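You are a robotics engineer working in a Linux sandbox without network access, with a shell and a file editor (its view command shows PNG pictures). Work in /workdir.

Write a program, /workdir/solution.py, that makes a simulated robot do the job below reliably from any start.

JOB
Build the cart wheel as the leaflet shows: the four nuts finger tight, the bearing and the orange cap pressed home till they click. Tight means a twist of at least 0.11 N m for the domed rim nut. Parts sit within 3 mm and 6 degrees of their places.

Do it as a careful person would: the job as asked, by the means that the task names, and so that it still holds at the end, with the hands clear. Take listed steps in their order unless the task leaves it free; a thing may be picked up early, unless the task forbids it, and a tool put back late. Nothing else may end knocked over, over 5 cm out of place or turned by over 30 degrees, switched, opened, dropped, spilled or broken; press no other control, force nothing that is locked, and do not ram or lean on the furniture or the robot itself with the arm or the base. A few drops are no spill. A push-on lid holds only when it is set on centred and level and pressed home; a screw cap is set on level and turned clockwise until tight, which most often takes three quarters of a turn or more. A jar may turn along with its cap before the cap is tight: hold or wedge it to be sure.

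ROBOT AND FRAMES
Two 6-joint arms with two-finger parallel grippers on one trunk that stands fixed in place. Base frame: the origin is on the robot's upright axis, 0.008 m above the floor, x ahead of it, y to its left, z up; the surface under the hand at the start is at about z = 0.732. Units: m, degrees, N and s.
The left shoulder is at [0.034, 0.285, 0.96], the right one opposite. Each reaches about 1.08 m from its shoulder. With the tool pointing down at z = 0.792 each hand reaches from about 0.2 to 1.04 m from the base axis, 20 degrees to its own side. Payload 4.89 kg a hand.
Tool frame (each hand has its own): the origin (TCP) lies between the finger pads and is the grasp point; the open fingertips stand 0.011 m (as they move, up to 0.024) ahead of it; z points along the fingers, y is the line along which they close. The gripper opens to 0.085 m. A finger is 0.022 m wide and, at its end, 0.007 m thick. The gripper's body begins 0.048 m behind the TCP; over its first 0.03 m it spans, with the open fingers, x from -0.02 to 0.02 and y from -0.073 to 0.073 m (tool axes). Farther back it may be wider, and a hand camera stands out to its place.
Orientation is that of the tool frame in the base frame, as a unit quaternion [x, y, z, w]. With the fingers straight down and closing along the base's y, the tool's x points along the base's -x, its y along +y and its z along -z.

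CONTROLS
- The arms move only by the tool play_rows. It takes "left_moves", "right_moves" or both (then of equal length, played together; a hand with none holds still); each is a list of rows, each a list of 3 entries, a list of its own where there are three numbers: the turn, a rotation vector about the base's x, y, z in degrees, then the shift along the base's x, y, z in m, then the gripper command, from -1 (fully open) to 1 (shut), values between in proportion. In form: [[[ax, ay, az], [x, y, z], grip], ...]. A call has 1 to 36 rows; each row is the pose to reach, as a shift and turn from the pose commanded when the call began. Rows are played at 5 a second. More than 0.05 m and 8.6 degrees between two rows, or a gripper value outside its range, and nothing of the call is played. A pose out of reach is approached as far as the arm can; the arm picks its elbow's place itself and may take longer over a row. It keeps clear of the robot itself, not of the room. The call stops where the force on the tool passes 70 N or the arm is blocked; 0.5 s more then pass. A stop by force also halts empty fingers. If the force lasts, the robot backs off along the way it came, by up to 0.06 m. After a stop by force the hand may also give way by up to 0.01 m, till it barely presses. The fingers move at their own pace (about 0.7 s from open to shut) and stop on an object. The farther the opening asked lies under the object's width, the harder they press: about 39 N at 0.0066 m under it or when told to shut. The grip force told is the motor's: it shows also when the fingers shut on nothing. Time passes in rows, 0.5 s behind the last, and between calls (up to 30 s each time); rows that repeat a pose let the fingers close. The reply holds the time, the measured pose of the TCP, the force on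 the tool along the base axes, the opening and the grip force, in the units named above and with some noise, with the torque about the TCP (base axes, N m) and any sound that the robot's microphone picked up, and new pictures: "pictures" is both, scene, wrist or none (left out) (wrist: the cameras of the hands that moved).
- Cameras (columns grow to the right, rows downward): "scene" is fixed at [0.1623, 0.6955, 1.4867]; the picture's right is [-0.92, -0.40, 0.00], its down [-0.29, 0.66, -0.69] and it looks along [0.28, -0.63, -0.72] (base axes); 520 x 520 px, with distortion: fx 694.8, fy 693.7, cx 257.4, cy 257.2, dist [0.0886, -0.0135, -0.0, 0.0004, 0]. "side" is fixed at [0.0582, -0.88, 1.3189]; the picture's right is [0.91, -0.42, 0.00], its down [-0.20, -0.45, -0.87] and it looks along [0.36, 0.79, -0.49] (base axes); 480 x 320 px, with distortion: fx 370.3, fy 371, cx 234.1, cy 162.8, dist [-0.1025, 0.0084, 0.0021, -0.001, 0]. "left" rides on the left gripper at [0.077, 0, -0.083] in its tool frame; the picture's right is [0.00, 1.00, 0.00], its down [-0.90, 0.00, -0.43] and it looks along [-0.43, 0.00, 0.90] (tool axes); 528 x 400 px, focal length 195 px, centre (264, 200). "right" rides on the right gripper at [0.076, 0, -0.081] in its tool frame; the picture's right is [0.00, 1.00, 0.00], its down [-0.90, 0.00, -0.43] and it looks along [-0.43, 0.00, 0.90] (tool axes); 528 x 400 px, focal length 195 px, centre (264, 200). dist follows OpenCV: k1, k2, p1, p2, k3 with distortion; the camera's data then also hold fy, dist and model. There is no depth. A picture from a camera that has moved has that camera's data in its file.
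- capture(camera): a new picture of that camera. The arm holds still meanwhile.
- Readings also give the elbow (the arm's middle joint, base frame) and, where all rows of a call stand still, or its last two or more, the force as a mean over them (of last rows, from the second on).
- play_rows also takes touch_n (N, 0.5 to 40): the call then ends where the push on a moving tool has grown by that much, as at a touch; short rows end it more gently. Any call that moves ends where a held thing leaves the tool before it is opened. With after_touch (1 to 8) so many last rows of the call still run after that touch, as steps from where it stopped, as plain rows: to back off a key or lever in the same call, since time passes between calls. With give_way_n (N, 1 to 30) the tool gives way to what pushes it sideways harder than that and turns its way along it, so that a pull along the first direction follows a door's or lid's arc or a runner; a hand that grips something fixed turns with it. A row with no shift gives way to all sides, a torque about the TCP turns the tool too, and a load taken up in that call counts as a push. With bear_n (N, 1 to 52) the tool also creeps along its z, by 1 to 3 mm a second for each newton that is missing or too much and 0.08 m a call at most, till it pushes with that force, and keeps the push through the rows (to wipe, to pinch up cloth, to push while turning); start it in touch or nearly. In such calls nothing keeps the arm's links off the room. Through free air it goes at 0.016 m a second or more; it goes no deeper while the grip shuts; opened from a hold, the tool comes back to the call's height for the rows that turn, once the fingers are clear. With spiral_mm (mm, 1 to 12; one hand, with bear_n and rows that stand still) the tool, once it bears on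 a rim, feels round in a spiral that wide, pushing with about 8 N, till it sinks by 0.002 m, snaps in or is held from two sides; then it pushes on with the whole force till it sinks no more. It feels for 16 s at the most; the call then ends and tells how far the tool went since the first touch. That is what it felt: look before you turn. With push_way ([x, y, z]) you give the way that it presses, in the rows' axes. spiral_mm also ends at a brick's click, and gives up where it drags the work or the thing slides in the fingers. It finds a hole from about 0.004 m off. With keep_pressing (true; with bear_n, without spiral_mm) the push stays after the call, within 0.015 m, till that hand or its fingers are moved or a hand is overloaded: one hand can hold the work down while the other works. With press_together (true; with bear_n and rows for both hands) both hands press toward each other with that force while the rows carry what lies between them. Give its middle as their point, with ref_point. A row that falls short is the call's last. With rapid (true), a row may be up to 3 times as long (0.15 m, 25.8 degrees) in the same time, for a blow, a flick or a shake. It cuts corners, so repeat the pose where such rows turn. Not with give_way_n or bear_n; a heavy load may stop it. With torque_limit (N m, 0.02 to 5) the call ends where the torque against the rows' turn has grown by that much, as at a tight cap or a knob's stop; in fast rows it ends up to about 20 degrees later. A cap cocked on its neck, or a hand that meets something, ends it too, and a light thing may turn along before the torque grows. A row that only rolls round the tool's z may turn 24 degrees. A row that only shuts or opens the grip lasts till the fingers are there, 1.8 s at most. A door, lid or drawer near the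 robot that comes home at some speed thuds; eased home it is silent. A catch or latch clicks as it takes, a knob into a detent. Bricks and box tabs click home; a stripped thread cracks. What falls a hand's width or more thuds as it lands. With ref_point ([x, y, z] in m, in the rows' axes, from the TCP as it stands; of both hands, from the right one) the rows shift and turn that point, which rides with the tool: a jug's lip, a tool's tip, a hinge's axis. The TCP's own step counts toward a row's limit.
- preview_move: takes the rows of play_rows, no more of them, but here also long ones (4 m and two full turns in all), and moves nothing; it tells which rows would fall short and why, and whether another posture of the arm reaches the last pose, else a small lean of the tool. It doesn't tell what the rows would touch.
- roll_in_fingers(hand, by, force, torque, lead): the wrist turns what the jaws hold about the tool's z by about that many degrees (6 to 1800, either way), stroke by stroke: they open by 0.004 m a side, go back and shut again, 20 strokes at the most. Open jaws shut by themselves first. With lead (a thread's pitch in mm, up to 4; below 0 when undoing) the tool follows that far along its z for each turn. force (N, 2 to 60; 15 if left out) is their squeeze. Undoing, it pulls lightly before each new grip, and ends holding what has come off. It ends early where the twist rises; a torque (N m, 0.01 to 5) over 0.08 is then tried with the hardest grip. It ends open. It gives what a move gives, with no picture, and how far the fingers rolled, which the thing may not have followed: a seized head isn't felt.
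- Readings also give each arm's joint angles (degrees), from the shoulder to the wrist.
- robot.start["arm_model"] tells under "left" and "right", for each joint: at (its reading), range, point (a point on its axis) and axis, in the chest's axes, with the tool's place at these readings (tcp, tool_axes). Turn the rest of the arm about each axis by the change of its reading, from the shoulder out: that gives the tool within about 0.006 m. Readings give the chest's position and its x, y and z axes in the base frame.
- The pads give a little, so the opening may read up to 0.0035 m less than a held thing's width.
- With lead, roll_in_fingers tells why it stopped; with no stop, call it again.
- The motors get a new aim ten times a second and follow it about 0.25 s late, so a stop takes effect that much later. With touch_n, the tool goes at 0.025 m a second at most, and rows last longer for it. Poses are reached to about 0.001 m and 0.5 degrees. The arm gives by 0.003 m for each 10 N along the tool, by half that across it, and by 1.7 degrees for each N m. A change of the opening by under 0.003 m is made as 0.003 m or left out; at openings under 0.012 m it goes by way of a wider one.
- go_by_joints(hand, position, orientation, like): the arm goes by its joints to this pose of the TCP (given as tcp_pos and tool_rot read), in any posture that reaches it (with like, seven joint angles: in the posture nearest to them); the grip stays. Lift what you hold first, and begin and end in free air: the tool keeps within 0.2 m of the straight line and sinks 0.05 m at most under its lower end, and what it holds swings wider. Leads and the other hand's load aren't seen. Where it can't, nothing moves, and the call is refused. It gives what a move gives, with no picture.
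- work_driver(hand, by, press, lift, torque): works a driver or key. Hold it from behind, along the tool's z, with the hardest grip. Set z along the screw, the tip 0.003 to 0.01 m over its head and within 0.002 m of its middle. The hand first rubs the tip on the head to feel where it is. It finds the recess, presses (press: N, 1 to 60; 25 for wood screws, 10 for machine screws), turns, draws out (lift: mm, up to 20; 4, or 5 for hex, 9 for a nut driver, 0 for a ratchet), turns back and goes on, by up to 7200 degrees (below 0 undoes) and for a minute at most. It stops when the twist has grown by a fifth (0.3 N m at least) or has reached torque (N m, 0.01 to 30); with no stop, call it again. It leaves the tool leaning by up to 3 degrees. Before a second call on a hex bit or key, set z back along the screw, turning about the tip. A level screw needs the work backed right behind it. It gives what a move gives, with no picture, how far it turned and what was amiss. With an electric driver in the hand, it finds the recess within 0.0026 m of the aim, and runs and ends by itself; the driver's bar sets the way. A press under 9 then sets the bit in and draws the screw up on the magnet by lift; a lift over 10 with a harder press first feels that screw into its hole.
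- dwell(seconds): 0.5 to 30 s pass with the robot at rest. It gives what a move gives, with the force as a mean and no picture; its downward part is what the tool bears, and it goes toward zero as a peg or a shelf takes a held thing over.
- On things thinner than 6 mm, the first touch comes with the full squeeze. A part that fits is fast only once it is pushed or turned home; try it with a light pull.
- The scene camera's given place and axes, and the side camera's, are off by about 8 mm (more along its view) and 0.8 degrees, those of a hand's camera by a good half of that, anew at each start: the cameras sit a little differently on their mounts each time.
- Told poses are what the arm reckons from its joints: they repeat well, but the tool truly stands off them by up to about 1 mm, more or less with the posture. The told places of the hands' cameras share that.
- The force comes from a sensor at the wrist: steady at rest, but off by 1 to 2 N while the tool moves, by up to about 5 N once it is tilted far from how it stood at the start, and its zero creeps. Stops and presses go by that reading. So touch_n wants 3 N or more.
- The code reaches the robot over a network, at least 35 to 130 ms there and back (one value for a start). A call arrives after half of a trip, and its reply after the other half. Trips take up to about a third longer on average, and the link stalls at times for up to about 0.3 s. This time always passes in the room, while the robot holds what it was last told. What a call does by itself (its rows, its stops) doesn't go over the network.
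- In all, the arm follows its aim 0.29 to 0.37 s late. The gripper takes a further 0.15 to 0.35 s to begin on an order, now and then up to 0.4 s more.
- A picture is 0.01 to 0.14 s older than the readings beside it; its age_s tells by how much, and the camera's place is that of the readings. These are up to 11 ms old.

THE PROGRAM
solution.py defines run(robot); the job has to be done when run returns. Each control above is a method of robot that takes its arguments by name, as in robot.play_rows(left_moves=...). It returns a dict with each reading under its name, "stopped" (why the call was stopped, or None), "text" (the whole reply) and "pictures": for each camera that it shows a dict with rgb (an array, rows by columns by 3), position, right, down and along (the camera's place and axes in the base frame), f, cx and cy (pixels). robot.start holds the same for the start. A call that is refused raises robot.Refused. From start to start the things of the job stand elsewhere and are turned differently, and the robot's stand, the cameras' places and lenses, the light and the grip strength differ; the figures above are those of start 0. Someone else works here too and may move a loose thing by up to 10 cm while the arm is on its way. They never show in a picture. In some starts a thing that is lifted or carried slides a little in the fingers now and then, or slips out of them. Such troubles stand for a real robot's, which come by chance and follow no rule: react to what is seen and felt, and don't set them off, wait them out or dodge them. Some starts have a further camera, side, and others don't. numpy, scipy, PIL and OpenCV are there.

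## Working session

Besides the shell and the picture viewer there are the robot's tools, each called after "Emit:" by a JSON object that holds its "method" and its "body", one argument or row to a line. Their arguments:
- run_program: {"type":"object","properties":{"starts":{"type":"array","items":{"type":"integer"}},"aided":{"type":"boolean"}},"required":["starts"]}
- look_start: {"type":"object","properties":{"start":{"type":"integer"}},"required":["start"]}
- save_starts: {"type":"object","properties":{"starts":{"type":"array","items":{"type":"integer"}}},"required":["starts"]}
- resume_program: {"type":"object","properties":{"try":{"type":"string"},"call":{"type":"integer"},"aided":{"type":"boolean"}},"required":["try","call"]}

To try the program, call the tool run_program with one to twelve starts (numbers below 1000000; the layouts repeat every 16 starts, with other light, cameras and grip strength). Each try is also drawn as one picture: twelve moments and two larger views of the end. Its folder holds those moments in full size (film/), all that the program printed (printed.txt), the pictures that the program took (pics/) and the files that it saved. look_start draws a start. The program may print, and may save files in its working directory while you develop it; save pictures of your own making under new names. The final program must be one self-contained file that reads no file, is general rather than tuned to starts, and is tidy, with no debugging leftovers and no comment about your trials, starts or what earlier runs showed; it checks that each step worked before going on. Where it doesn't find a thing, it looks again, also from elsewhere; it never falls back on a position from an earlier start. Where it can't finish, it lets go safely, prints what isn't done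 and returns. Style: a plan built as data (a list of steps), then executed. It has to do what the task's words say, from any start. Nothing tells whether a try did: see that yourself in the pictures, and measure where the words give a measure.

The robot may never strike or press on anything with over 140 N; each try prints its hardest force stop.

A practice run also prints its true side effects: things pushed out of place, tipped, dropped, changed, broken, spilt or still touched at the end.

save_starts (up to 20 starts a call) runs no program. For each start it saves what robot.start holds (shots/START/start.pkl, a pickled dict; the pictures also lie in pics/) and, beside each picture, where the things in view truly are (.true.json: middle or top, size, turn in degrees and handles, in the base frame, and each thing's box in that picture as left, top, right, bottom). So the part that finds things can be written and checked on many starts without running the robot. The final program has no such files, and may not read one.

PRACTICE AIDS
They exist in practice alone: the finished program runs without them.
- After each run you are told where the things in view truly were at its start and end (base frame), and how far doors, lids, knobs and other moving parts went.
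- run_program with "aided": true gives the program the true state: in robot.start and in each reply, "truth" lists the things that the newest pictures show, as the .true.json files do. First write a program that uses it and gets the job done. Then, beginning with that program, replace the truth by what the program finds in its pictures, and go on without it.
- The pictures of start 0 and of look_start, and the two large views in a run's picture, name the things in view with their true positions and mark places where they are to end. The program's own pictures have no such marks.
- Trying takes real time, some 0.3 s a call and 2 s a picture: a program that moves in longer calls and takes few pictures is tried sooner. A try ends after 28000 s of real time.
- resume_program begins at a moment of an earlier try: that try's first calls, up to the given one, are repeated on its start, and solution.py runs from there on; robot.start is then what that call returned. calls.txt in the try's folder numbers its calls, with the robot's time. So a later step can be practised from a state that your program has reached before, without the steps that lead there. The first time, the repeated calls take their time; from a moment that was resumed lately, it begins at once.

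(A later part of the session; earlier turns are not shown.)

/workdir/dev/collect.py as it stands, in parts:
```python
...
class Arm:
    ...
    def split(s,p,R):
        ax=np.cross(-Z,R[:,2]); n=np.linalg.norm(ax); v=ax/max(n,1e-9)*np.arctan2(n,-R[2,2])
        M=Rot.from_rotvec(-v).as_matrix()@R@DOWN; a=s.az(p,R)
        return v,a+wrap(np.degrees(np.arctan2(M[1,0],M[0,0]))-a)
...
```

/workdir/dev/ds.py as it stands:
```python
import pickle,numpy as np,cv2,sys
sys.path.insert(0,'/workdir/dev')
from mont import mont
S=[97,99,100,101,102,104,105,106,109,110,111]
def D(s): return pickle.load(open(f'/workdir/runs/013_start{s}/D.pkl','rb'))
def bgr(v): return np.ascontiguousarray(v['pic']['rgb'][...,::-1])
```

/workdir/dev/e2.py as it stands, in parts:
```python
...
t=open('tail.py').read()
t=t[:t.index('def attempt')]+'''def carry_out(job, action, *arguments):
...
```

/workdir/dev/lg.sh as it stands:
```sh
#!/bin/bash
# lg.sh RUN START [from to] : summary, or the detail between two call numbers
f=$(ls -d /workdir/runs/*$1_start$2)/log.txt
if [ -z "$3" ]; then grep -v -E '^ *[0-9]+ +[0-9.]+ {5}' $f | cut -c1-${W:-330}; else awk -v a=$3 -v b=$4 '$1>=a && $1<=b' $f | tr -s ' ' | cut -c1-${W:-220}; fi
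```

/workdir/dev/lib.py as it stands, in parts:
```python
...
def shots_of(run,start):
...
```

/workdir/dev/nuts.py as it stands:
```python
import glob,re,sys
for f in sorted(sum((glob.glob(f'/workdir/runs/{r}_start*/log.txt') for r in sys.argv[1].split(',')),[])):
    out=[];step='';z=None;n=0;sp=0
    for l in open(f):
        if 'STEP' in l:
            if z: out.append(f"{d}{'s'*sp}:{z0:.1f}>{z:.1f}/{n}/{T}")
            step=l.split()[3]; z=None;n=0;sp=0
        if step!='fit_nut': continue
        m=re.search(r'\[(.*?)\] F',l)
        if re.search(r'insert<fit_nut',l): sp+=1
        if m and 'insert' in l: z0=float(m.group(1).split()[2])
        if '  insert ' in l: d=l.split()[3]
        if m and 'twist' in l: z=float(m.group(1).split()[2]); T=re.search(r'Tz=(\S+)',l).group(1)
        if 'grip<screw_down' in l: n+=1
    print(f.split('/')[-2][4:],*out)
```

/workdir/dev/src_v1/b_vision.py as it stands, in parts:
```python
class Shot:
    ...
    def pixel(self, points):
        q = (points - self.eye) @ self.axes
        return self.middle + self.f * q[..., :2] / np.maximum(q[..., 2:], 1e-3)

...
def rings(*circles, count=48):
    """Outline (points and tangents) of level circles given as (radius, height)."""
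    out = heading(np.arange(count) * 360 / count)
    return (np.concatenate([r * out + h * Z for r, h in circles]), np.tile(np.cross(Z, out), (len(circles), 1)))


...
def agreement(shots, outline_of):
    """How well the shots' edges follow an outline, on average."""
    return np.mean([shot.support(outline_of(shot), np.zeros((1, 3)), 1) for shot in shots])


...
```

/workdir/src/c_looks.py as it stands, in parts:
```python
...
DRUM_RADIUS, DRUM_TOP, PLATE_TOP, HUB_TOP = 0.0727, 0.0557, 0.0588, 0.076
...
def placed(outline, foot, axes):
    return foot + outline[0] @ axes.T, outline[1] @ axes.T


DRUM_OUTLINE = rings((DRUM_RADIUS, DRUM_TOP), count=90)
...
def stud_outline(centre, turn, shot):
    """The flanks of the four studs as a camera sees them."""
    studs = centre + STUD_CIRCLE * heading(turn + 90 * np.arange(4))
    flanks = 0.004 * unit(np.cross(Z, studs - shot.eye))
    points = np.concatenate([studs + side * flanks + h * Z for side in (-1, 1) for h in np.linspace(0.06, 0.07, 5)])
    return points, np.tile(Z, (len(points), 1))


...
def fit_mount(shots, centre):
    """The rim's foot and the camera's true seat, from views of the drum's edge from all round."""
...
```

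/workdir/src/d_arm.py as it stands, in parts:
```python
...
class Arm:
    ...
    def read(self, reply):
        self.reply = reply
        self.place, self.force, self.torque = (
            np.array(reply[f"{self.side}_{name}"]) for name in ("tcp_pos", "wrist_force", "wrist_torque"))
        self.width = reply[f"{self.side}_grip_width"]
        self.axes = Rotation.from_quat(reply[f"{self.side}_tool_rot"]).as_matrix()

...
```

```bash
cd /workdir/dev && cat > t16.py <<'EOF'
from lib import *
G=shots_of('031',126); last=None
for n in sorted(G):
    if n>270: break
    b=G[n][4]
    if b is None: continue
    w=[(tuple(((np.array(t['centre'])-[.583,-.021,.747])*1e3).round().astype(int).tolist()),t['yaw']) for t in G[n][3] if 'washer' in t['name'] and t['centre'][1]<-0.05 and t['centre'][0]<0.56]
    if len(w)>1 and w!=last: print(n,w); last=w
EOF
python3 t16.py; cd ..; W=135 dev/lg.sh 031 126 242 251; for f in runs/03[01]*/log.txt runs/026*/log.txt; do awk '/STEP/{s=$4} s=="fit_washer" && /  insert /{n++} s=="fit_washer" && /(feel_round<insert|insert<fit)/{k++} END{printf "%d/%d ",k,n}' $f; done; echo; python3 dev/nuts.py 031; grep -h feel_round runs/031*/log.txt | sed 's/.*first touch: //' | cut -c1-150 | head -14; grep -h measure_wheel runs/031_start123/log.txt | grep err
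```

```text
9 [((-125, -33, 10), -84.0), ((-118, -94, 10), -84.0)]
77 [((-118, -95, 12), -91.0), ((-118, -94, 10), -84.0)]
256 [((-34, -41, 62), -70.0), ((-34, -40, 60), -68.0)]
 242 378.2 choose_grasp rough=False lean=0 roll=7 open=29
 243 381.6 glide<travel r 9 [-128.1 -81.1 49.2] F [0. 0. 0.] Tz=0.02 w=29.6/0 
 244 382.9 glide<settle_at r 3 [-128.3 -80.9 49.3] F [-0. -0. 0.] Tz=0.02 w=29.6/0 
 245 384.9 lower<close_on r 7 [-127.7 -81.4 30.3] F [-0. 0. 0.] Tz=0.03 w=29.6/0 
 246 386.4 grip<close_on r 1 [-127.7 -81.4 30.4] F [-0. 0. 0.] Tz=0.04 w=22.0/17 
 247 387.7 move<rise r 3 [-128.1 -81.4 38.7] F [-0. 0. -1.] Tz=-0.01 w=22.0/18 held[-0.4 -0.7 -2.2] tilt=0 
 247 387.7 take True 22.0
 249 390.9 glide<travel r 11 [-39.2 -37.8 100. ] F [-0. 0. -0.] Tz=0.02 w=22.0/18 held[ 0.5 -0.7 -1.9] tilt=1 
 250 392.2 glide<settle_at r 3 [-38.3 -37.8 100.2] F [-0. 0. -1.] Tz=0.01 w=22.0/17 held[-0.3 0.1 -1.7] tilt=1 
 251 394.2 lower<insert r 7 [-39.1 -37.5 88.5] F [-0. 0. -0.] Tz=0.03 w=22.0/17 held[ 0. 0.1 -1.4] tilt=1 
3/4 3/4 0/4 0/0 4/2 3/4 4/4 0/3 3/4 4/4 1/4 0/4 0/4 0/2 0/4 3/3 1/4 
start123
start124 3.2:94.4>87.2/15/0.25 3.4:94.2>87.6/15/0.26 3.2:94.4>87.7/15/0.23 3.2:94.4>87.2/15/0.26
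start125 3.0:94.6>87.2/15/0.2 3.4:94.2>86.7/15/0.22 4.3:93.3>87.5/15/0.26
start126
start127 3.0:94.6>87.6/15/0.2 3.1:94.5>87.4/15/0.26 2.7:94.9>87.3/15/0.21 3.1:94.5>87.2/15/0.22
[0.0002, -0.002, -0.0186] it sank and bears again, or is held from two sides; the commanded pose is now the measured one 
[-0.0001, -0.0007, -0.0068] the held thing left the tool; the commanded pose is now the measured one 
[0.0016, -0.0006, -0.0058] it sank and bears again, or is held from two sides; the commanded pose is now the measured one 
[-0.0007, 0.0007, -0.0063] the held thing left the tool; the commanded pose is now the measured one 
[0.0002, 0.0019, -0.0071] it sank and bears again, or is held from two sides; the commanded pose is now the measured one 
[0.0002, 0.0011, 0.0] it sank and bears again, or is held from two sides; the commanded pose is now the measured one 
[-0.0009, -0.0007, -0.0075] it sank and bears again, or is held from two sides; the commanded pose is now the measured one 
[0.0014, 0.0, 0.0] it sank and bears again, or is held from two sides; the commanded pose is now the measured one 
[-0.0002, 0.0, -0.0001] it sank and bears again, or is held from two sides; the commanded pose is now the measured one 
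[-0.0002, -0.0001, 0.0] it sank and bears again, or is held from two sides; the commanded pose is now the measured one 
[-0.0001, -0.0001, -0.0001] it sank and bears again, or is held from two sides; the commanded pose is now the measured one 
[0.0001, 0.0, -0.0001] it sank and bears again, or is held from two sides; the commanded pose is now the measured one 
[-0.0004, -0.0003, -0.0047] it sank and bears again, or is held from two sides; the commanded pose is now the measured one 
[-0.0041, 0.0007, -0.0035] it sank and bears again, or is held from two sides; the commanded pose is now the measured one 
 131  215.5   measure_wheel [469.5 -40.  749.3] 53.8 err [2.5 0.  0.3] 2.8
 152  254.3   measure_wheel [468.2 -40.  749.3] 53.3 err [1.2 0.  0.3] 2.3
```

```bash
cd /workdir; W=135 dev/lg.sh 031 126 69 75; grep -h -E "calibrate|feel_height [0-9]" runs/031_start123/log.txt; grep -h -m3 "  inspect" runs/031_start123/log.txt | cut -c1-120; grep -h "  measure_wheel" runs/03[01]*/log.txt runs/026*/log.txt | sed 's/.*err//' | tr -s ' ' | tr '\n' ';'; cd dev; cat > t17.py <<'EOF'
from lib import *
G=shots_of('031',123); ims=[]
for n in (131,152):
    shots=[G(k) for k in sorted(k for k in G if k<=n)[-3:]]; c,turn=G(min(k for k in G if k>n)).b
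    print([(t['centre'],t['yaw'],t['tilt']) for t in shots[0].truth if t['name']=='wheel rim'])
    row=[]
    for x in shots:
        im=cv2.resize(x.raw,None,fx=2,fy=2,interpolation=cv2.INTER_CUBIC)
        for o in (stud_outline(c,turn,x), placed(DRUM_OUTLINE if n==131 else rings((.086,PLATE_TOP)),c,np.eye(3))):
            for p in x.pixel(o[0]): cv2.circle(im,tuple(int(v) for v in (p*2+.5).round()),0,(0,0,255))
        u,v=(x.pixel(c+.06*Z)*2).astype(int); im=np.pad(im,((200,200),(200,200),(0,0))); row.append(im[v:v+400,u:u+400])
    ims.append(np.hstack(row))
cv2.imwrite('/tmp/a.png',np.vstack(ims))
EOF
python3 t17.py
```

```text
 69 108.4 move<rise r 3 [-127.5 -19.2 37. ] F [-0. 1. 0.] Tz=0.01 w=22.8/17 held[-0.3 -0.1 0.1] tilt=0 
 69 108.4 take True 22.8
 71 110.8 glide<travel r 8 [-127.8 -81.6 40.9] F [0. 0. 0.] Tz=0.04 w=22.4/18 held[-0.3 0.2 0. ] tilt=0 
 72 112.1 glide<settle_at r 3 [-128.8 -80.5 39.8] F [0. 0. 0.] Tz=0.03 w=22.4/18 held[-0.1 0.3 -0.1] tilt=0 
 73 113.8 lower<hang_up r 5 [-127.8 -81.7 31. ] F [0. 0. 0.] Tz=0.04 w=22.4/18 held[-0.1 0.1 0.1] tilt=1 
 74 115.1 grip<let_go r 1 [-127.8 -81.7 31. ] F [-0. 1. 0.] Tz=0.04 w=29.3/0 
 75 116.1 move<rise r 2 [-128. -81.5 51.2] F [0. 0. 0.] Tz=0.01 w=29.3/0 
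  15   25.6   calibrate [468.  -39.5 751.4] [  0.7   0.9  -0.7   6.2  23.4 -18.9]
  18   33.3   feel_height 53.5
 101  156.6   calibrate [467.6 -39.5 749.4] [2.1 2.  4.3 1.7 4.3 2.3]
 122  196.5   feel_height 55.0
 125  204.9   feel_height 54.7
  39   66.1   inspect <washer [-126.  105.    9.] lean=0 s=0.94 err=[ 1.5 -0.1  0.3] dyaw=90 tilt=0>
  43   71.8   inspect <nut lying [-140. -117.    0.] lean=0 s=0.95 err=[2.9 1.  0.3] dyaw=-86 tilt=90> <washer [-128.  -
  47   77.2   inspect <washer [-127.   46.    9.] lean=0 s=0.92 err=[1.3 2.4 0.3] dyaw=90 tilt=0>
 [ 0.2 -0.2 -1. ] -1.4; [ 1.1 0. -1. ] -1.5; [ 0.8 0.3 -1. ] -1.8; [ 0.1 0.8 -1. ] 2.0; [0.3 0. 0.2] -0.5; [ 0.5 -0.5 0.2] -1.4; [ 0.7 -0.5 0.2] -0.2; [0.2 0.2 0.2] 2.3; [ 0.8 -0.1 -0. ] 0.2; [ 0.7 0.2 -0. ] 0.4; [ 0.7 0.9 -0. ] -0.1; [ 0.8 0.9 -0. ] 3.3; [-0.6 -0.1 0.2] 0.0; [-0.5 -0.2 0.2] -0.0; [-0.4 -0.2 0.2] 0.0; [-0.5 -0.1 0.2] 0.0; [-0.7 -0.1 0.2] 0.1; [-0.6 -0.1 0.2] 0.2; [-0.5 -0.2 0.2] 0.1; [-0.8 -0.2 0.2] -0.0; [2.5 0. 0.3] 2.8; [1.2 0. 0.3] 2.3; [-0.4 -0.3 0.5] -0.7; [-0.2 0.2 0.5] -1.3; [0.3 0. 0.5] -0.2; [0.3 1. 0.5] 4.0; [-0.2 -0.2 -0.5] -0.1; [ 0. 0.5 -0.5] 0.8; [-0. 0.4 -0.5] -0.3; [-0.8 -0.1 0.2] -0.1; [-0.7 0. 0.2] -0.2; [-0.7 -0.1 0.2] -0.1; [ 0.1 0.6 -0.4] -0.3; [-0.6 0.5 -0.4] -0.9; [-0.1 0.4 -0.4] -0.5; [-0.1 0.7 -0.4] 2.4; [ 0.3 0.6 -1. ] -0.8; [ 0.7 1. -1. ] -1.2; [-0.8 0.2 -1. ] -0.6; [-0.8 0.1 -1. ] 2.6; [-0.1 0.5 0.8] 0.3; [0.4 0.8 0.8] -0.0; [0.6 0.8 0.8] -0.8; [0.8 0.3 0.8] 2.6; [-0.8 0.1 -0.9] -0.1; [-1. 0.1 -0.9] 0.0; [-0.9 0.1 -0.9] -0.5; [-1. 1.1 -0.9] 2.4; [-0.1 -0.1 0.1] -0.4; [-0.5 -0.2 0.1] -0.4; [-0.1 -0.3 0.1] -0.5; [ 0.1 -0.3 0.4] -0.7; [0.1 0.3 0.4] -0.5; [-0.2 0.1 -0.5] -0.1; [-0.7 -0.2 -0.5] -0.2; [-0.9 -0.3 -0.5] 0.3; [-0. 0.4 -0.5] 3.0; [1.5 0.1 0.5] -0.1; [ 1.9 -1.2 0.5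] 0.1; [-0.7 0.4 -0. ] -0.2; [-1. 0.4 -0. ] -0.3; [-0.1 1.1 -0. ] -0.6; [-1.1 1.2 -0. ] -3.4;[([0.467, -0.04, 0.787], -84.0, 0)]
[([0.467, -0.04, 0.787], -84.0, 0)]
```

View /tmp/a.png

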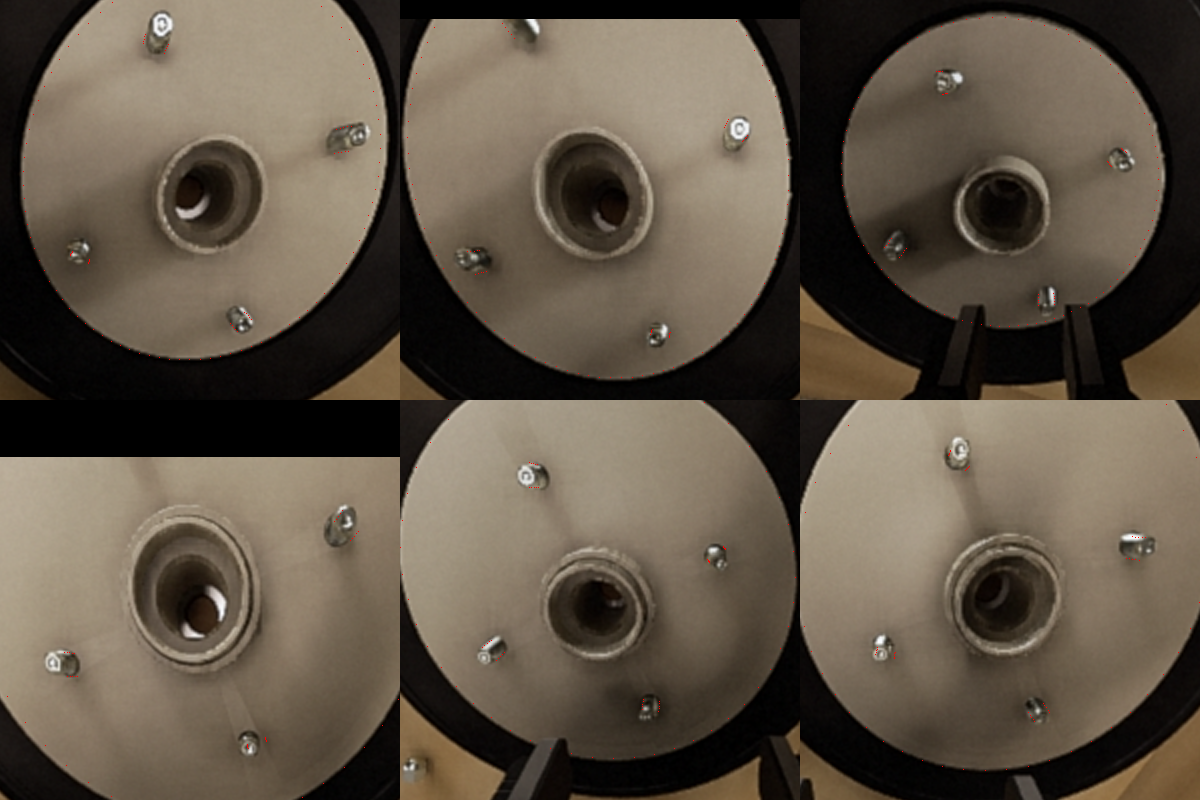

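```bash
cd /workdir/dev; cat > t18.py <<'EOF'
from lib import *
for f in sorted(glob.glob('/workdir/runs/026_start*')+glob.glob('/workdir/runs/03[01]_start*')):
    run,s=f.split('/')[-1].split('_start'); G=shots_of(run,s); n=sorted(G)[20]; pic=G[n][0]
    nl=[k for k in sorted(G) if G[k][2] is None][-1]
    print(s,{k:v for k,v in pic.items() if k not in('rgb','position','right','down','along','age_s')},G[n][1]*1e3,G[nl][0].get('dist'))
EOF
python3 t18.py | cut -c1-260; grep -l dist /workdir/shots/*/pics/*right.json /workdir/shots/*/pics/*left.json
```

```text
112 {'f': 195.1, 'cx': 264.0, 'cy': 200.0} [-2.4  6.3  9.9 -3.9  6.5  6.8] None
114 {'f': 195.1, 'cx': 264.0, 'cy': 200.0} [-2.6 -1.3  3.3 -1.9  2.5 -6.8] None
115 {'f': 195.1, 'cx': 264.0, 'cy': 200.0} [-2.9  4.8  1.4 -1.   1.4 -0.3] None
116 {'f': 195.1, 'cx': 264.0, 'cy': 200.0} [-1.6  4.4  4.5 -5.3  0.3  4.7] None
117 {'f': 195.1, 'cx': 264.0, 'cy': 200.0} [ -3.6   1.9 -11.9  -7.4   3.    1.5] None
118 {'f': 195.1, 'cx': 264.0, 'cy': 200.0} [-1.3  3.3 -1.6  1.7  1.7  5. ] None
119 {'f': 195.1, 'cx': 264.0, 'cy': 200.0} [ 1.2 -2.3 -1.3 -6.4  0.  13. ] None
121 {'f': 195.1, 'cx': 264.0, 'cy': 200.0} [ 4.2 -2.9 -5.1 -5.   0.2 10.7] None
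112 {'f': 195.1, 'cx': 264.0, 'cy': 200.0} [-2.9  6.3 10.3 -3.   8.1 10.2] None
116 {'f': 195.1, 'cx': 264.0, 'cy': 200.0} [-1.6  4.5  4.3 -6.1 -0.3  7.3] None
122 {'f': 195.1, 'cx': 264.0, 'cy': 200.0} [ 1.9 -4.9 -0.6  2.7 -5.5 -1. ] None
126 {'f': 195.1, 'cx': 264.0, 'cy': 200.0} [ 3.8 -4.7  7.  -2.7 -2.4  6.1] None
123 {'f': 195.1, 'cx': 264.0, 'cy': 200.0} [  0.7   0.9  -0.7   6.2  23.4 -18.9] None
124 {'f': 195.1, 'cx': 264.0, 'cy': 200.0} [-2.3 -1.6  1.  -1.7 -1.8  4. ] None
125 {'f': 195.1, 'cx': 264.0, 'cy': 200.0} [-2.6 -3.2 -0.  -4.  -5.9 -2.8] None
126 {'f': 195.1, 'cx': 264.0, 'cy': 200.0} [ 4.1 -4.4  7.1 -0.3 -3.4  4.7] None
127 {'f': 195.1, 'cx': 264.0, 'cy': 200.0} [-1.6 -1.5  0.2 -0.5  2.2 12.8] None
```

```bash
cd /workdir/dev; cat > t19.py <<'EOF'
from lib import *
for run,s in (('031',123),('031',126),('030',126),('030',112),('026',112),('031',127)):
    G=shots_of(run,s); log=open(f'/workdir/runs/{run}_start{s}/log.txt').read().split('\n')
    def last(word,k): n=[int(l.split()[0]) for l in log if word in l][0]; return [G(j) for j in sorted(j for j in G if j<=n)[-k:]]
    cal,mw=last('  calibrate',4),last('  measure_wheel',3)
    c,m=fit_mount(cal,mw[0].b[0]); print(s,c*1e3,m*1e3,[round(agreement([x],lambda _:placed(DRUM_OUTLINE,c,np.eye(3))),2).item() for x in cal])
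    if s==123:
        row=[]
        for x in cal:
            im=x.raw.copy()
            for p in x.pixel(placed(DRUM_OUTLINE,c,np.eye(3))[0]): cv2.circle(im,tuple(int(v) for v in p.round()),0,(0,0,255))
            row.append(im[:260])
        cv2.imwrite('/tmp/a.png',np.vstack([np.hstack(row[:2]),np.hstack(row[2:])]))
    c,m=fit_mount(cal+mw,c); print('   ',c*1e3,m*1e3)
EOF
python3 t19.py
```

```text
123 [468.  -39.4 751.4] [  0.7   0.9  -0.7   6.3  23.5 -18.7] [0.85, 0.64, 0.73, 0.79]
    [468.2 -39.4 750.7] [ 3.3 -0.6  0.2  1.   4.8  3.6]
126 [582.7 -20.4 747.5] [ 4.  -4.3  7.1 -0.1 -2.9  4.8] [0.82, 0.7, 0.71, 0.77]
    [582.6 -20.3 747.5] [ 4.6 -5.4  7.2 -6.  -5.4 -0.8]
126 [582.7 -20.4 747.4] [ 3.8 -4.7  7.1 -2.6 -2.4  5.9] [0.82, 0.7, 0.71, 0.77]
    [582.6 -20.4 747.5] [ 3.3 -5.1  7.2 -3.9  1.4 -0.6]
112 [423.3 -15.7 758.3] [-2.6  6.4 10.3 -2.3  6.7 10.2] [0.81, 0.68, 0.58, 0.84]
    [423.3 -15.6 758.5] [-1.6  7.  10.2  1.2  4.7 -4.9]
112 [423.3 -15.8 758.6] [-2.5  6.3 10.  -3.6  6.9  7.2] [0.81, 0.68, 0.59, 0.83]
    [423.4 -15.8 759.5] [-1.2  7.1  9.2 -1.1  1.4 -0.1]
127 [449.8  83.2 749.5] [-1.8 -1.4  0.2 -0.2  3.3 13.6] [0.8, 0.71, 0.68, 0.79]
    [449.6  83.3 749.2] [-0.6 -2.6  0.3 -6.5 -2.5  4.1]
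```

View /tmp/a.png

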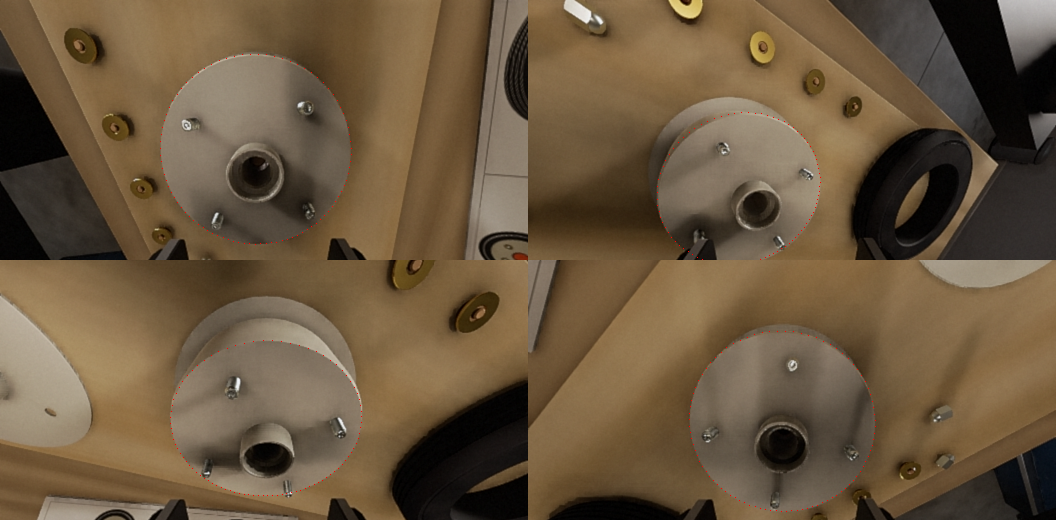

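```bash
cd /workdir && cat > dev/jumps.py <<'EOF'
import glob,re,sys,numpy as np
for f in sorted(sum((glob.glob(f'/workdir/runs/{r}_start*/log.txt') for r in sys.argv[1].split(',')),[])):
    out=[];step='';first=None
    for l in open(f):
        if 'STEP' in l: step=l.split()[3].replace('fit_','')[:4]
        if ' F [' not in l: continue
        m=re.search(r'held\[(.*?)\] tilt=(\d+)',l)
        if not m: first=None; continue
        v=np.array([float(x) for x in m.group(1).split()]); t=float(l.split()[1])
        if first is None: first=v; t0=t; continue
        if 'glide' in l and 1.6<abs(v-first).max()<12: out.append(f"{l.split()[0]}{step}+{t-t0:.0f}s{tuple((v-first).round().astype(int).tolist())}".replace(' ','')); first=v
    print(f.split('/')[-2].replace('_start','/'),*out)
EOF
python3 dev/jumps.py 025,026,030,031
```

```text
025/104
025/97 76clea+4s(1,1,-4) 153wash+3s(0,0,-4) 212wash+3s(-7,-1,12) 336nut+5s(1,0,-5) 352nut+6s(0,-2,-1) 653nut+7s(-1,1,-3)
026/112 136wash+3s(0,1,-3) 254wash+3s(0,-1,-4)
026/114 153wash+3s(0,0,-4)
026/115
026/116
026/117
026/118 45clea+3s(0,0,-4)
026/119
026/121
030/112 389nut+7s(0,0,-3) 413nut+4s(-1,1,-5) 429nut+7s(0,0,-2)
030/116
030/122 127plat+4s(0,0,3)
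030/126
031/123
031/124
031/125
031/126 120tyre+5s(0,0,3)
031/127 114tyre+5s(0,0,3) 590cap+4s(0,0,-5)
```

```bash
cd /workdir && wc -l src/* && cat src/a_head.py src/b_vision.py src/c_looks.py
```

```text
   60 src/a_head.py
  118 src/b_vision.py
  251 src/c_looks.py
  165 src/d_arm.py
   86 src/e_bench.py
  719 src/f_job.py
 1399 total
import contextlib
import functools
import itertools
from dataclasses import dataclass, replace

import cv2
import numpy as np
from scipy.ndimage import map_coordinates
from scipy.optimize import least_squares
from scipy.spatial.transform import Rotation

X, Y, Z = np.eye(3)
DOWN = np.diag([-1.0, 1.0, -1.0])


def unit(v):
    return v / (np.linalg.norm(v, axis=-1, keepdims=True) + 1e-12)


def rotation(vector):
    """Matrix of a rotation vector given in degrees."""
    return Rotation.from_rotvec(np.radians(vector)).as_matrix()


def rotvec(matrix):
    return np.degrees(Rotation.from_matrix(matrix).as_rotvec())


def swing(a, b):
    """Rotation vector of the shortest turn that takes direction a to direction b."""
    normal = np.cross(a, b)
    return unit(normal) * np.degrees(np.arctan2(np.linalg.norm(normal), a @ b))


def heading(degrees):
    a = np.radians(degrees)
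    return np.stack([np.cos(a), np.sin(a), np.zeros_like(a)], -1)


def angle_of(v):
    return np.degrees(np.arctan2(v[1], v[0]))


def wrap(degrees, period=360):
    return (degrees + period / 2) % period - period / 2


def apart(a, b):
    """Level distance."""
    return np.linalg.norm((np.asarray(a) - b)[..., :2], axis=-1)


def at_height(point, z):
    return np.array([point[0], point[1], z])


def grid(centre, half, step):
    """Points of a box grid around centre."""
    axes = [np.arange(-int(h / s), int(h / s) + 1) * s for h, s in np.broadcast(half, step)]
    return centre + np.stack(np.meshgrid(*axes, indexing="ij"), -1).reshape(-1, 3)


class Shot:
    """A picture of a hand camera with the camera's corrected place."""

    FREE_ROWS = 218
    TONES = np.float32([[1 / 3, -1, 2], [1 / 3, -1, -2], [1 / 3, 2, 0]])

    def __init__(self, picture, mount, wood=None):
        self.rgb = cv2.GaussianBlur(np.float32(picture["rgb"]), (0, 0), 0.6)
        self.tone = np.log(self.rgb + 20) @ self.TONES
        self.f = picture["f"]
        self.middle = np.array([picture["cx"], picture["cy"]]) - 0.5
        self.told_eye = np.array(picture["position"], float)
        self.told_axes = rotation(rotvec(np.array([picture[k] for k in ("right", "down", "along")]).T))
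        self.fields = {}
        self.wood = wood
        self.remount(mount)

    def remount(self, mount):
        self.eye = self.told_eye + self.told_axes @ mount[:3]
        self.axes = self.told_axes @ rotation(np.degrees(mount[3:]))

    def pixel(self, points):
        q = (points - self.eye) @ self.axes
        return self.middle + self.f * q[..., :2] / np.maximum(q[..., 2:], 1e-3)

    def on_level(self, pixel, z):
        ray = self.axes @ np.append((pixel - self.middle) / self.f, 1)
        return self.eye + ray * (z - self.eye[2]) / min(ray[2], -1e-3)

    def shows(self, pixels, border=3):
        return ((pixels > border) & (pixels < [self.rgb.shape[1] - border, self.FREE_ROWS])).all(-1)

    def sample(self, image, pixels, how=cv2.INTER_LINEAR):
        return cv2.remap(image, np.float32(pixels), None, how, borderMode=cv2.BORDER_REPLICATE)

    def cue(self, name):
        """A colour map in which the bare wood is even, lit or shaded."""
        if name not in self.fields:
            r, g, b = cv2.split(self.rgb / np.float32(self.wood))
            level = (r + g + b) / 3 + 0.15
            near, around = (cv2.GaussianBlur(level, (0, 0), blur) for blur in (1.2, 12))
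            light = np.log(level)
            contrast = light - np.float32(cv2.medianBlur(np.uint8(np.clip(50 * light + 100, 0, 255)), 61)) / 50 + 2
            brass = np.maximum((2 * g - r - b) / around, contrast - 0.2).clip(max=0.4)
            self.fields.update(grey=(b - 0.7 * r - 0.3 * g) / near, red=(r - g) / near, light=0.5 * light,
                               brass=brass, mirror=np.maximum(brass, -contrast - 0.1).clip(max=0.35))
        return self.fields[name]

    def across(self, points, tangents):
        """Pixels of outline points, and the directions across the outline there."""
        pixels = self.pixel(points)
        along = unit(self.pixel(points + 1e-4 * tangents) - pixels)
        return pixels, along[..., ::-1] * [1, -1]

    def edge_field(self, blur):
        """Edge directions as doubled angles, each with a strength that saturates at one."""
        if blur not in self.fields:
            gx, gy = (cv2.Sobel(self.tone, -1, *order) / 8 for order in ((1, 0), (0, 1)))
            tensor = np.stack([(gx * gx - gy * gy).sum(2), (2 * gx * gy).sum(2), (gx * gx + gy * gy).sum(2)], -1)
            strength = tensor[..., :2] / (tensor[..., 2:] + 0.04 ** 2)
            self.fields[blur] = cv2.GaussianBlur(strength, (0, 0), blur)
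        return self.fields[blur]

    def support(self, outline, places, blur):
        """How well the picture's edges follow an outline shifted to each of the places."""
        pixels, n = self.across(outline[0] + places[:, None], outline[1])
        parts = np.array_split(pixels, len(pixels) // 30000 + 1)
        edges = np.concatenate([self.sample(self.edge_field(blur), part) for part in parts])
        match = edges[..., 0] * (n[..., 0] ** 2 - n[..., 1] ** 2) + edges[..., 1] * 2 * n[..., 0] * n[..., 1]
        seen = self.shows(pixels)
        return (match * seen).sum(1) / np.maximum(seen.sum(1), 0.6 * seen.shape[1])

    def nearest_edges(self, outline, reach):
        """The strongest edge within reach pixels across the outline at each of its points."""
        pixels, normals = self.across(*outline)
        steps = np.arange(-reach - 0.5, reach + 0.6, 0.25)
        line = self.sample(self.rgb, pixels[:, None] + normals[:, None] * steps[:, None], cv2.INTER_CUBIC) @ self.TONES
        slope = np.linalg.norm(line[:, 4:] - line[:, :-4], axis=2)
        peak = np.clip(slope.argmax(1), 1, slope.shape[1] - 2)
        before, top, after = (slope[np.arange(len(peak)), peak + k] for k in (-1, 0, 1))
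        good = (top >= before) & (top >= after) & (top > 4) & self.shows(pixels)
        shift = steps[peak + 2] + good * 0.125 * (before - after) / np.minimum(before - 2 * top + after, -1e-6)
        return pixels + normals * shift[:, None], normals, good


def rings(*circles, count=48):
    """Outline (points and tangents) of level circles given as (radius, height)."""
    out = heading(np.arange(count) * 360 / count)
    return (np.concatenate([r * out + h * Z for r, h in circles]), np.tile(np.cross(Z, out), (len(circles), 1)))


def best_place(shots, outline, places, blur):
    """Where the outline fits best; of several shots, two have to agree."""
    scores = np.sort([shot.support(outline, places, blur) for shot in shots], 0)[-2:]
    score = 0.7 * scores[0] + 0.3 * scores[-1]
    return places[score.argmax()], score.max()


def agreement(shots, outline_of):
    """How well the shots' edges follow an outline, on average."""
    return np.mean([shot.support(outline_of(shot), np.zeros((1, 3)), 1) for shot in shots])


def fit_outline(shots, outline_of, x, reaches=(3, 2, 1.5), prior=lambda x: []):
    """Parameters x for which outline_of(x, shot) lies on the edges of all shots."""
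    for reach in reaches:
        found = [shot.nearest_edges(outline_of(x, shot), reach) for shot in shots]
        x = fit_edges(shots, found, outline_of, x, reach / 5, prior)
    return x


def fit_edges(shots, found, outline_of, x, spread, prior):
    def misses(x):
        return np.concatenate([((shot.pixel(outline_of(x, shot)[0]) - edges) * normals).sum(1)[good]
                               for shot, (edges, normals, good) in zip(shots, found)] + [prior(x), [0]])
    return least_squares(misses, x, loss="cauchy", f_scale=spread, x_scale=0.001, max_nfev=30).x


@dataclass(frozen=True)
class Kind:
    """A part of the kit: its size, and how it is gripped (fingertips over its foot, openings)."""
    name: str
    radius: float
    height: float
    tips: float
    widths: tuple
    opening: float
    shut: float = 0.0


TYRE = Kind("tyre", 0.125, 0.053, 0.023, (0.044, 0.057), 0.075)
PLATE = Kind("face plate", 0.086, 0.014, 0.0045, (0.044, 0.05), 0.06)
WASHER = Kind("washer", 0.0115, 0.0022, -0.0009, (0.0204, 0.024), 0.029, 0.0192)
NUT = Kind("nut", 0.0066, 0.017, 0.002, (0.0105, 0.0205), 0.023)
TUBE = Kind("spacer tube", 0.011, 0.042, 0.03, (0.019, 0.049), 0.032)
BEARING = Kind("bearing", 0.02, 0.013, 0.006, (0.033, 0.042), 0.05)
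CAP = Kind("cap", 0.0235, 0.012, 0.004, (0.041, 0.05), 0.057)

BOARD_HALF, BOARD_THICKNESS, PEG_SEAT = np.array([0.16, 0.425]), 0.012, 0.009
DRUM_RADIUS, DRUM_TOP, PLATE_TOP, HUB_TOP = 0.0727, 0.0557, 0.0588, 0.076
STUD_CIRCLE, STUD_TOP, THREAD_PITCH = 0.054, 0.0711, 0.00125
TYRE_BORE, COLLAR_RADIUS = 0.074, 0.024
WASHER_FLAT = 22.5  # degrees from one of the washer's eight corners to the middle of a side
NUT_CORNERS = 0.0139  # a wider grip than this is across the nut's corners


@dataclass(eq=False)
class Part:
    """A part as it rests: the point under its middle, its axes (x along it if it lies), the part that it covers."""
    kind: Kind
    foot: np.ndarray
    axes: np.ndarray
    lying: bool = False
    score: float = 0.0
    under: "Part" = None

    def points(self):
        radius, height = self.kind.radius, self.kind.height
        if self.lying:
            local = np.array(list(itertools.product((-height / 2, height / 2), (-radius, radius), (0, 2 * radius))))
        else:
            local = rings((radius, 0), (radius, height), (radius / 2, 0), (radius / 2, height), count=24)[0]
        return self.foot + local @ self.axes.T

    def lean(self):
        return np.linalg.norm(swing(Z, self.axes[:, 2]))


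@dataclass(frozen=True)
class Look:
    """How a small part shows from above in one stance: a pattern (over x, y in mm) in a colour map."""
    kind: Kind
    lying: bool
    cue: str
    height: float
    extent: int
    enough: float
    pattern: callable
    turns: range = range(1)
    may_lean: bool = False
    shift: float = 0.0

    @functools.lru_cache(None)
    def template(self, turn=0):
        """The pattern at 1 mm a pixel, and the pixels of it that count."""
        size = 2 * self.extent + 1
        x, y = (np.mgrid[:4 * size, :4 * size] + 0.5) / 4 - size / 2
        c, s, _ = heading(turn)
        fine = np.float32(self.pattern(c * x + s * y, c * y - s * x, np.hypot(x, y)))
        image = cv2.GaussianBlur(cv2.resize(fine, (size, size), interpolation=cv2.INTER_AREA), (0, 0), 0.8)
        used = cv2.dilate(np.float32(abs(image) > 0.15), cv2.getStructuringElement(cv2.MORPH_ELLIPSE, (9, 9)))
        image = (image - image[used > 0].mean()) * used
        return image / np.linalg.norm(image), used


LOOKS = (
    Look(NUT, True, "grey", 0.0125, 15, 0.7, lambda x, y, r: (abs(y) < 4) & (r < 8.8), range(0, 180, 20), shift=0.001),
    Look(NUT, False, "grey", 0.016, 13, 0.68, lambda x, y, r: (r < 4.4) + 0.3 * (r < 7)),
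    Look(TUBE, True, "grey", 0.021, 29, 0.78, lambda x, y, r: (abs(x) < 21) & (abs(y) < 8), range(0, 180, 15), True),
    Look(TUBE, False, "grey", 0.042, 16, 0.65, lambda x, y, r: (r > 8.3) & (r < 11)),
    Look(WASHER, False, "brass", 0.0022, 17, 0.75, lambda x, y, r: (r > 4.3) & (r < 11.5)),
    Look(WASHER, False, "mirror", 0.0022, 17, 0.8, lambda x, y, r: (r > 4.3) & (r < 11.5)),
    Look(BEARING, False, "red", 0.013, 25, 0.65, lambda x, y, r: (abs(r - 13) < 2) - 0.25 * (abs(r - 14) < 6),
         may_lean=True),
    Look(CAP, False, "red", 0.0075, 30, 0.8, lambda x, y, r: r < 24, may_lean=True),
)
FAINT = 0.035


def top_view(shots, cue, centre, half):
    """A colour map of the level through centre at 1 mm a pixel, blended from the shots."""
    rows, columns = np.ceil(np.broadcast_to(half, 2) * 1000).astype(int)
    points = centre + np.mgrid[-rows:rows + 1, -columns:columns + 1, :1].T[0].swapaxes(0, 1) / 1000
    total, count = 0, 0
    for shot in shots:
        pixels = shot.pixel(points)
        seen = shot.shows(pixels)
        total, count = total + (seen + 1e-3) * shot.sample(shot.cue(cue), pixels), count + seen + 1e-3
    return np.float32(total / count), points, count > 0.5


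def spot(shots, look, centre, half):
    """Places on the level through centre where a part may rest."""
    image, points, seen = top_view(shots, look.cue, centre + look.height * Z, half + look.extent / 1000)
    scores = []
    for turn in look.turns:
        template, used = look.template(turn)
        spread = cv2.filter2D(image ** 2, -1, used) - cv2.filter2D(image, -1, used) ** 2 / used.sum()
        scores.append(cv2.filter2D(image, -1, template) / np.sqrt(abs(spread) + used.sum() * FAINT ** 2))
    best, turns = np.max(scores, 0) * seen, np.argmax(scores, 0)
    inside = (abs(points - centre)[..., :2] <= half).all(-1)
    peaks = (best == cv2.dilate(best, np.ones((17, 17)))) & (best > 0.75 * look.enough) & inside
    return [Part(look.kind, points[i, j] - look.height * Z, rotation(look.turns[turns[i, j]] * Z), look.lying, best[i, j])
            for i, j in np.argwhere(peaks)]


def refine(shots, look, part):
    """The place and lie for which the part's pattern fits all shots best."""
    template, used = look.template()
    pattern = template[used > 0]
    local = np.pad(np.argwhere(used > 0) - look.extent, ((0, 0), (0, 1))) / 1000
    free = np.array([look.may_lean and not look.lying, look.may_lean, look.lying])
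    top = part.foot + look.height * part.axes[:, 2]
    shots = [shot for shot in shots if shot.shows(shot.pixel(top + local @ part.axes.T)).mean() > 0.9]
    if len(shots) < 2:
        return replace(part, score=0)

    def pose(x):
        return top + x[:3] / 1000, part.axes @ rotation(3 * x[3:] * free)

    def samples(x):
        place, axes = pose(x)
        values = np.array([map_coordinates(shot.cue(look.cue), shot.pixel(place + local @ axes.T).T[::-1], float, 1, "nearest")
                           for shot in shots])
        values -= values.mean(1, keepdims=True)
        return values / np.sqrt((values ** 2).sum(1, keepdims=True) + len(local) * FAINT ** 2)

    def misses(x):
        return np.append(samples(x) - pattern, x * 0.002)

    def slopes(x):
        return np.array([misses(x + step) - misses(x - step) for step in 0.2 * np.eye(6)]).T / 0.4

    x = least_squares(misses, np.zeros(6), slopes, max_nfev=20, ftol=1e-4).x
    place, axes = pose(x)
    if look.kind is NUT and look.lying and dome_lead(shots, place, axes) < 0:
        axes = axes @ rotation(180 * Z)
    values = samples(x)
    two_agree = np.sort(values @ pattern)[-2] > 0.47
    score = two_agree * (unit(values.mean(0)) @ pattern) * np.linalg.norm(values, axis=1).max()
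    return Part(look.kind, place + axes @ [look.shift, 0, -look.height], axes, look.lying, score)


def dome_lead(shots, top, axes):
    """Above zero if a lying nut's dome is at its x end: the flat is evenly lit, the dome is not."""
    strip = top + grid(0, (0.0071, 0.0021, 0), 0.0005).reshape(29, -1, 3) @ axes.T
    lead = 0
    for shot in shots:
        light = shot.sample(shot.cue("light"), shot.pixel(strip))
        uneven = (light - light[11:18].mean(0)) ** 2
        lead += np.log((np.sqrt(uneven[21:28].mean()) + 0.005) / (np.sqrt(uneven[1:8].mean()) + 0.005))
    return lead


def distinct(parts):
    """Of sightings that overlap, the best."""
    kept = []
    for part in sorted(parts, key=lambda part: -part.score):
        if all(apart(part.foot, other.foot) > 0.008 + max(part.kind.radius, other.kind.radius) for other in kept):
            kept.append(part)
    return kept


def placed(outline, foot, axes):
    return foot + outline[0] @ axes.T, outline[1] @ axes.T


DRUM_OUTLINE = rings((DRUM_RADIUS, DRUM_TOP), count=90)
RIM_OUTLINE = rings((DRUM_RADIUS, DRUM_TOP), (0.019, HUB_TOP), count=24)
CIRCLES = {TYRE: [(0.1245, 0.0405), (0.0751, 0.003)], PLATE: [(PLATE.radius, 0.0026), (COLLAR_RADIUS, PLATE.height)]}
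OUTLINES = {kind: rings(*circles, count=36) for kind, circles in CIRCLES.items()}


def stud_outline(centre, turn, shot):
    """The flanks of the four studs as a camera sees them."""
    studs = centre + STUD_CIRCLE * heading(turn + 90 * np.arange(4))
    flanks = 0.004 * unit(np.cross(Z, studs - shot.eye))
    points = np.concatenate([studs + side * flanks + h * Z for side in (-1, 1) for h in np.linspace(0.06, 0.07, 5)])
    return points, np.tile(Z, (len(points), 1))


def hole_outline(plate, turn):
    points, tangents = rings((0.0045, 0.0026), count=12)
    holes = STUD_CIRCLE * heading(turn + 90 * np.arange(4))
    return placed(((holes[:, None] + points).reshape(-1, 3), np.tile(tangents, (4, 1))), plate.foot, plate.axes)


def board_outline(centre, turn):
    corners = BOARD_HALF * np.array([[1, 1], [-1, 1], [-1, -1], [1, -1], [1, 1]])
    sides = [np.pad(np.linspace(a, b, 30)[1:-1], ((0, 0), (0, 1))) for a, b in zip(corners, corners[1:])]
    return placed((np.vstack(sides), unit(np.vstack([np.gradient(side, axis=0) for side in sides]))), centre, rotation(turn * Z))


def best_turn(shots, outline_of):
    """The turn, within a quarter, at which a fourfold outline fits."""
    turn = max(range(90), key=lambda turn: agreement(shots, lambda shot: outline_of(turn, shot)))
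    return np.degrees(fit_outline(shots, lambda x, shot: outline_of(np.degrees(x[0]), shot), np.radians([turn]), (2, 1.5))[0])


def fit_round(shots, kind, stances):
    """The tyre or the plate, from the stances (lean, feet) that fit the shots best."""
    def outline_of(x, shot):
        return placed(OUTLINES[kind], x[:3], rotation(np.degrees([x[3], x[4], 0])))

    def best(lean, feet, blur):
        return *best_place(shots, placed(OUTLINES[kind], 0, rotation(lean)), feet, blur), lean

    parts = []
    for foot, _, lean in sorted((best(*stance, 2.5) for stance in stances), key=lambda found: -found[1])[:4]:
        foot = best(lean, grid(foot, 0.013, (0.004, 0.004, 0.006)), 2)[0]
        x = fit_outline(shots, outline_of, np.append(foot, np.radians(lean[:2])), (4, 3, 2, 1.5), lambda x: x[3:] * 10)
        part = Part(kind, x[:3], rotation(np.degrees([x[3], x[4], 0])))
        part.score = agreement(shots, lambda _: placed(rings(CIRCLES[kind][0]), part.foot, part.axes))
        parts.append(part)
    return max(parts, key=lambda part: part.score)


def fit_mount(shots, centre):
    """The rim's foot and the camera's true seat, from views of the drum's edge from all round."""
    found = []
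    for shot in shots:
        seen_at, _ = best_place([shot], RIM_OUTLINE, grid(centre, 0.024 * np.ones(3), 0.002), 1.5)
        seen_at = fit_outline([shot], lambda x, _: placed(DRUM_OUTLINE, x, np.eye(3)), seen_at)
        found.append(shot.nearest_edges(placed(DRUM_OUTLINE, seen_at, np.eye(3)), 1.5))

    def outline_of(x, shot):
        shot.remount(x[3:])
        return placed(DRUM_OUTLINE, x[:3], np.eye(3))

    def prior(x):
        return x[3:] / 0.04

    x = fit_edges(shots, found, outline_of, np.append(centre, np.zeros(6)), 3, prior)
    x = fit_outline(shots, outline_of, x, prior=prior)
    if min(agreement([shot], lambda shot: outline_of(x, shot)) for shot in shots) < 0.25:
        raise Trouble("the rim's edge does not fit the pictures")
    return x[:3], x[3:]
```

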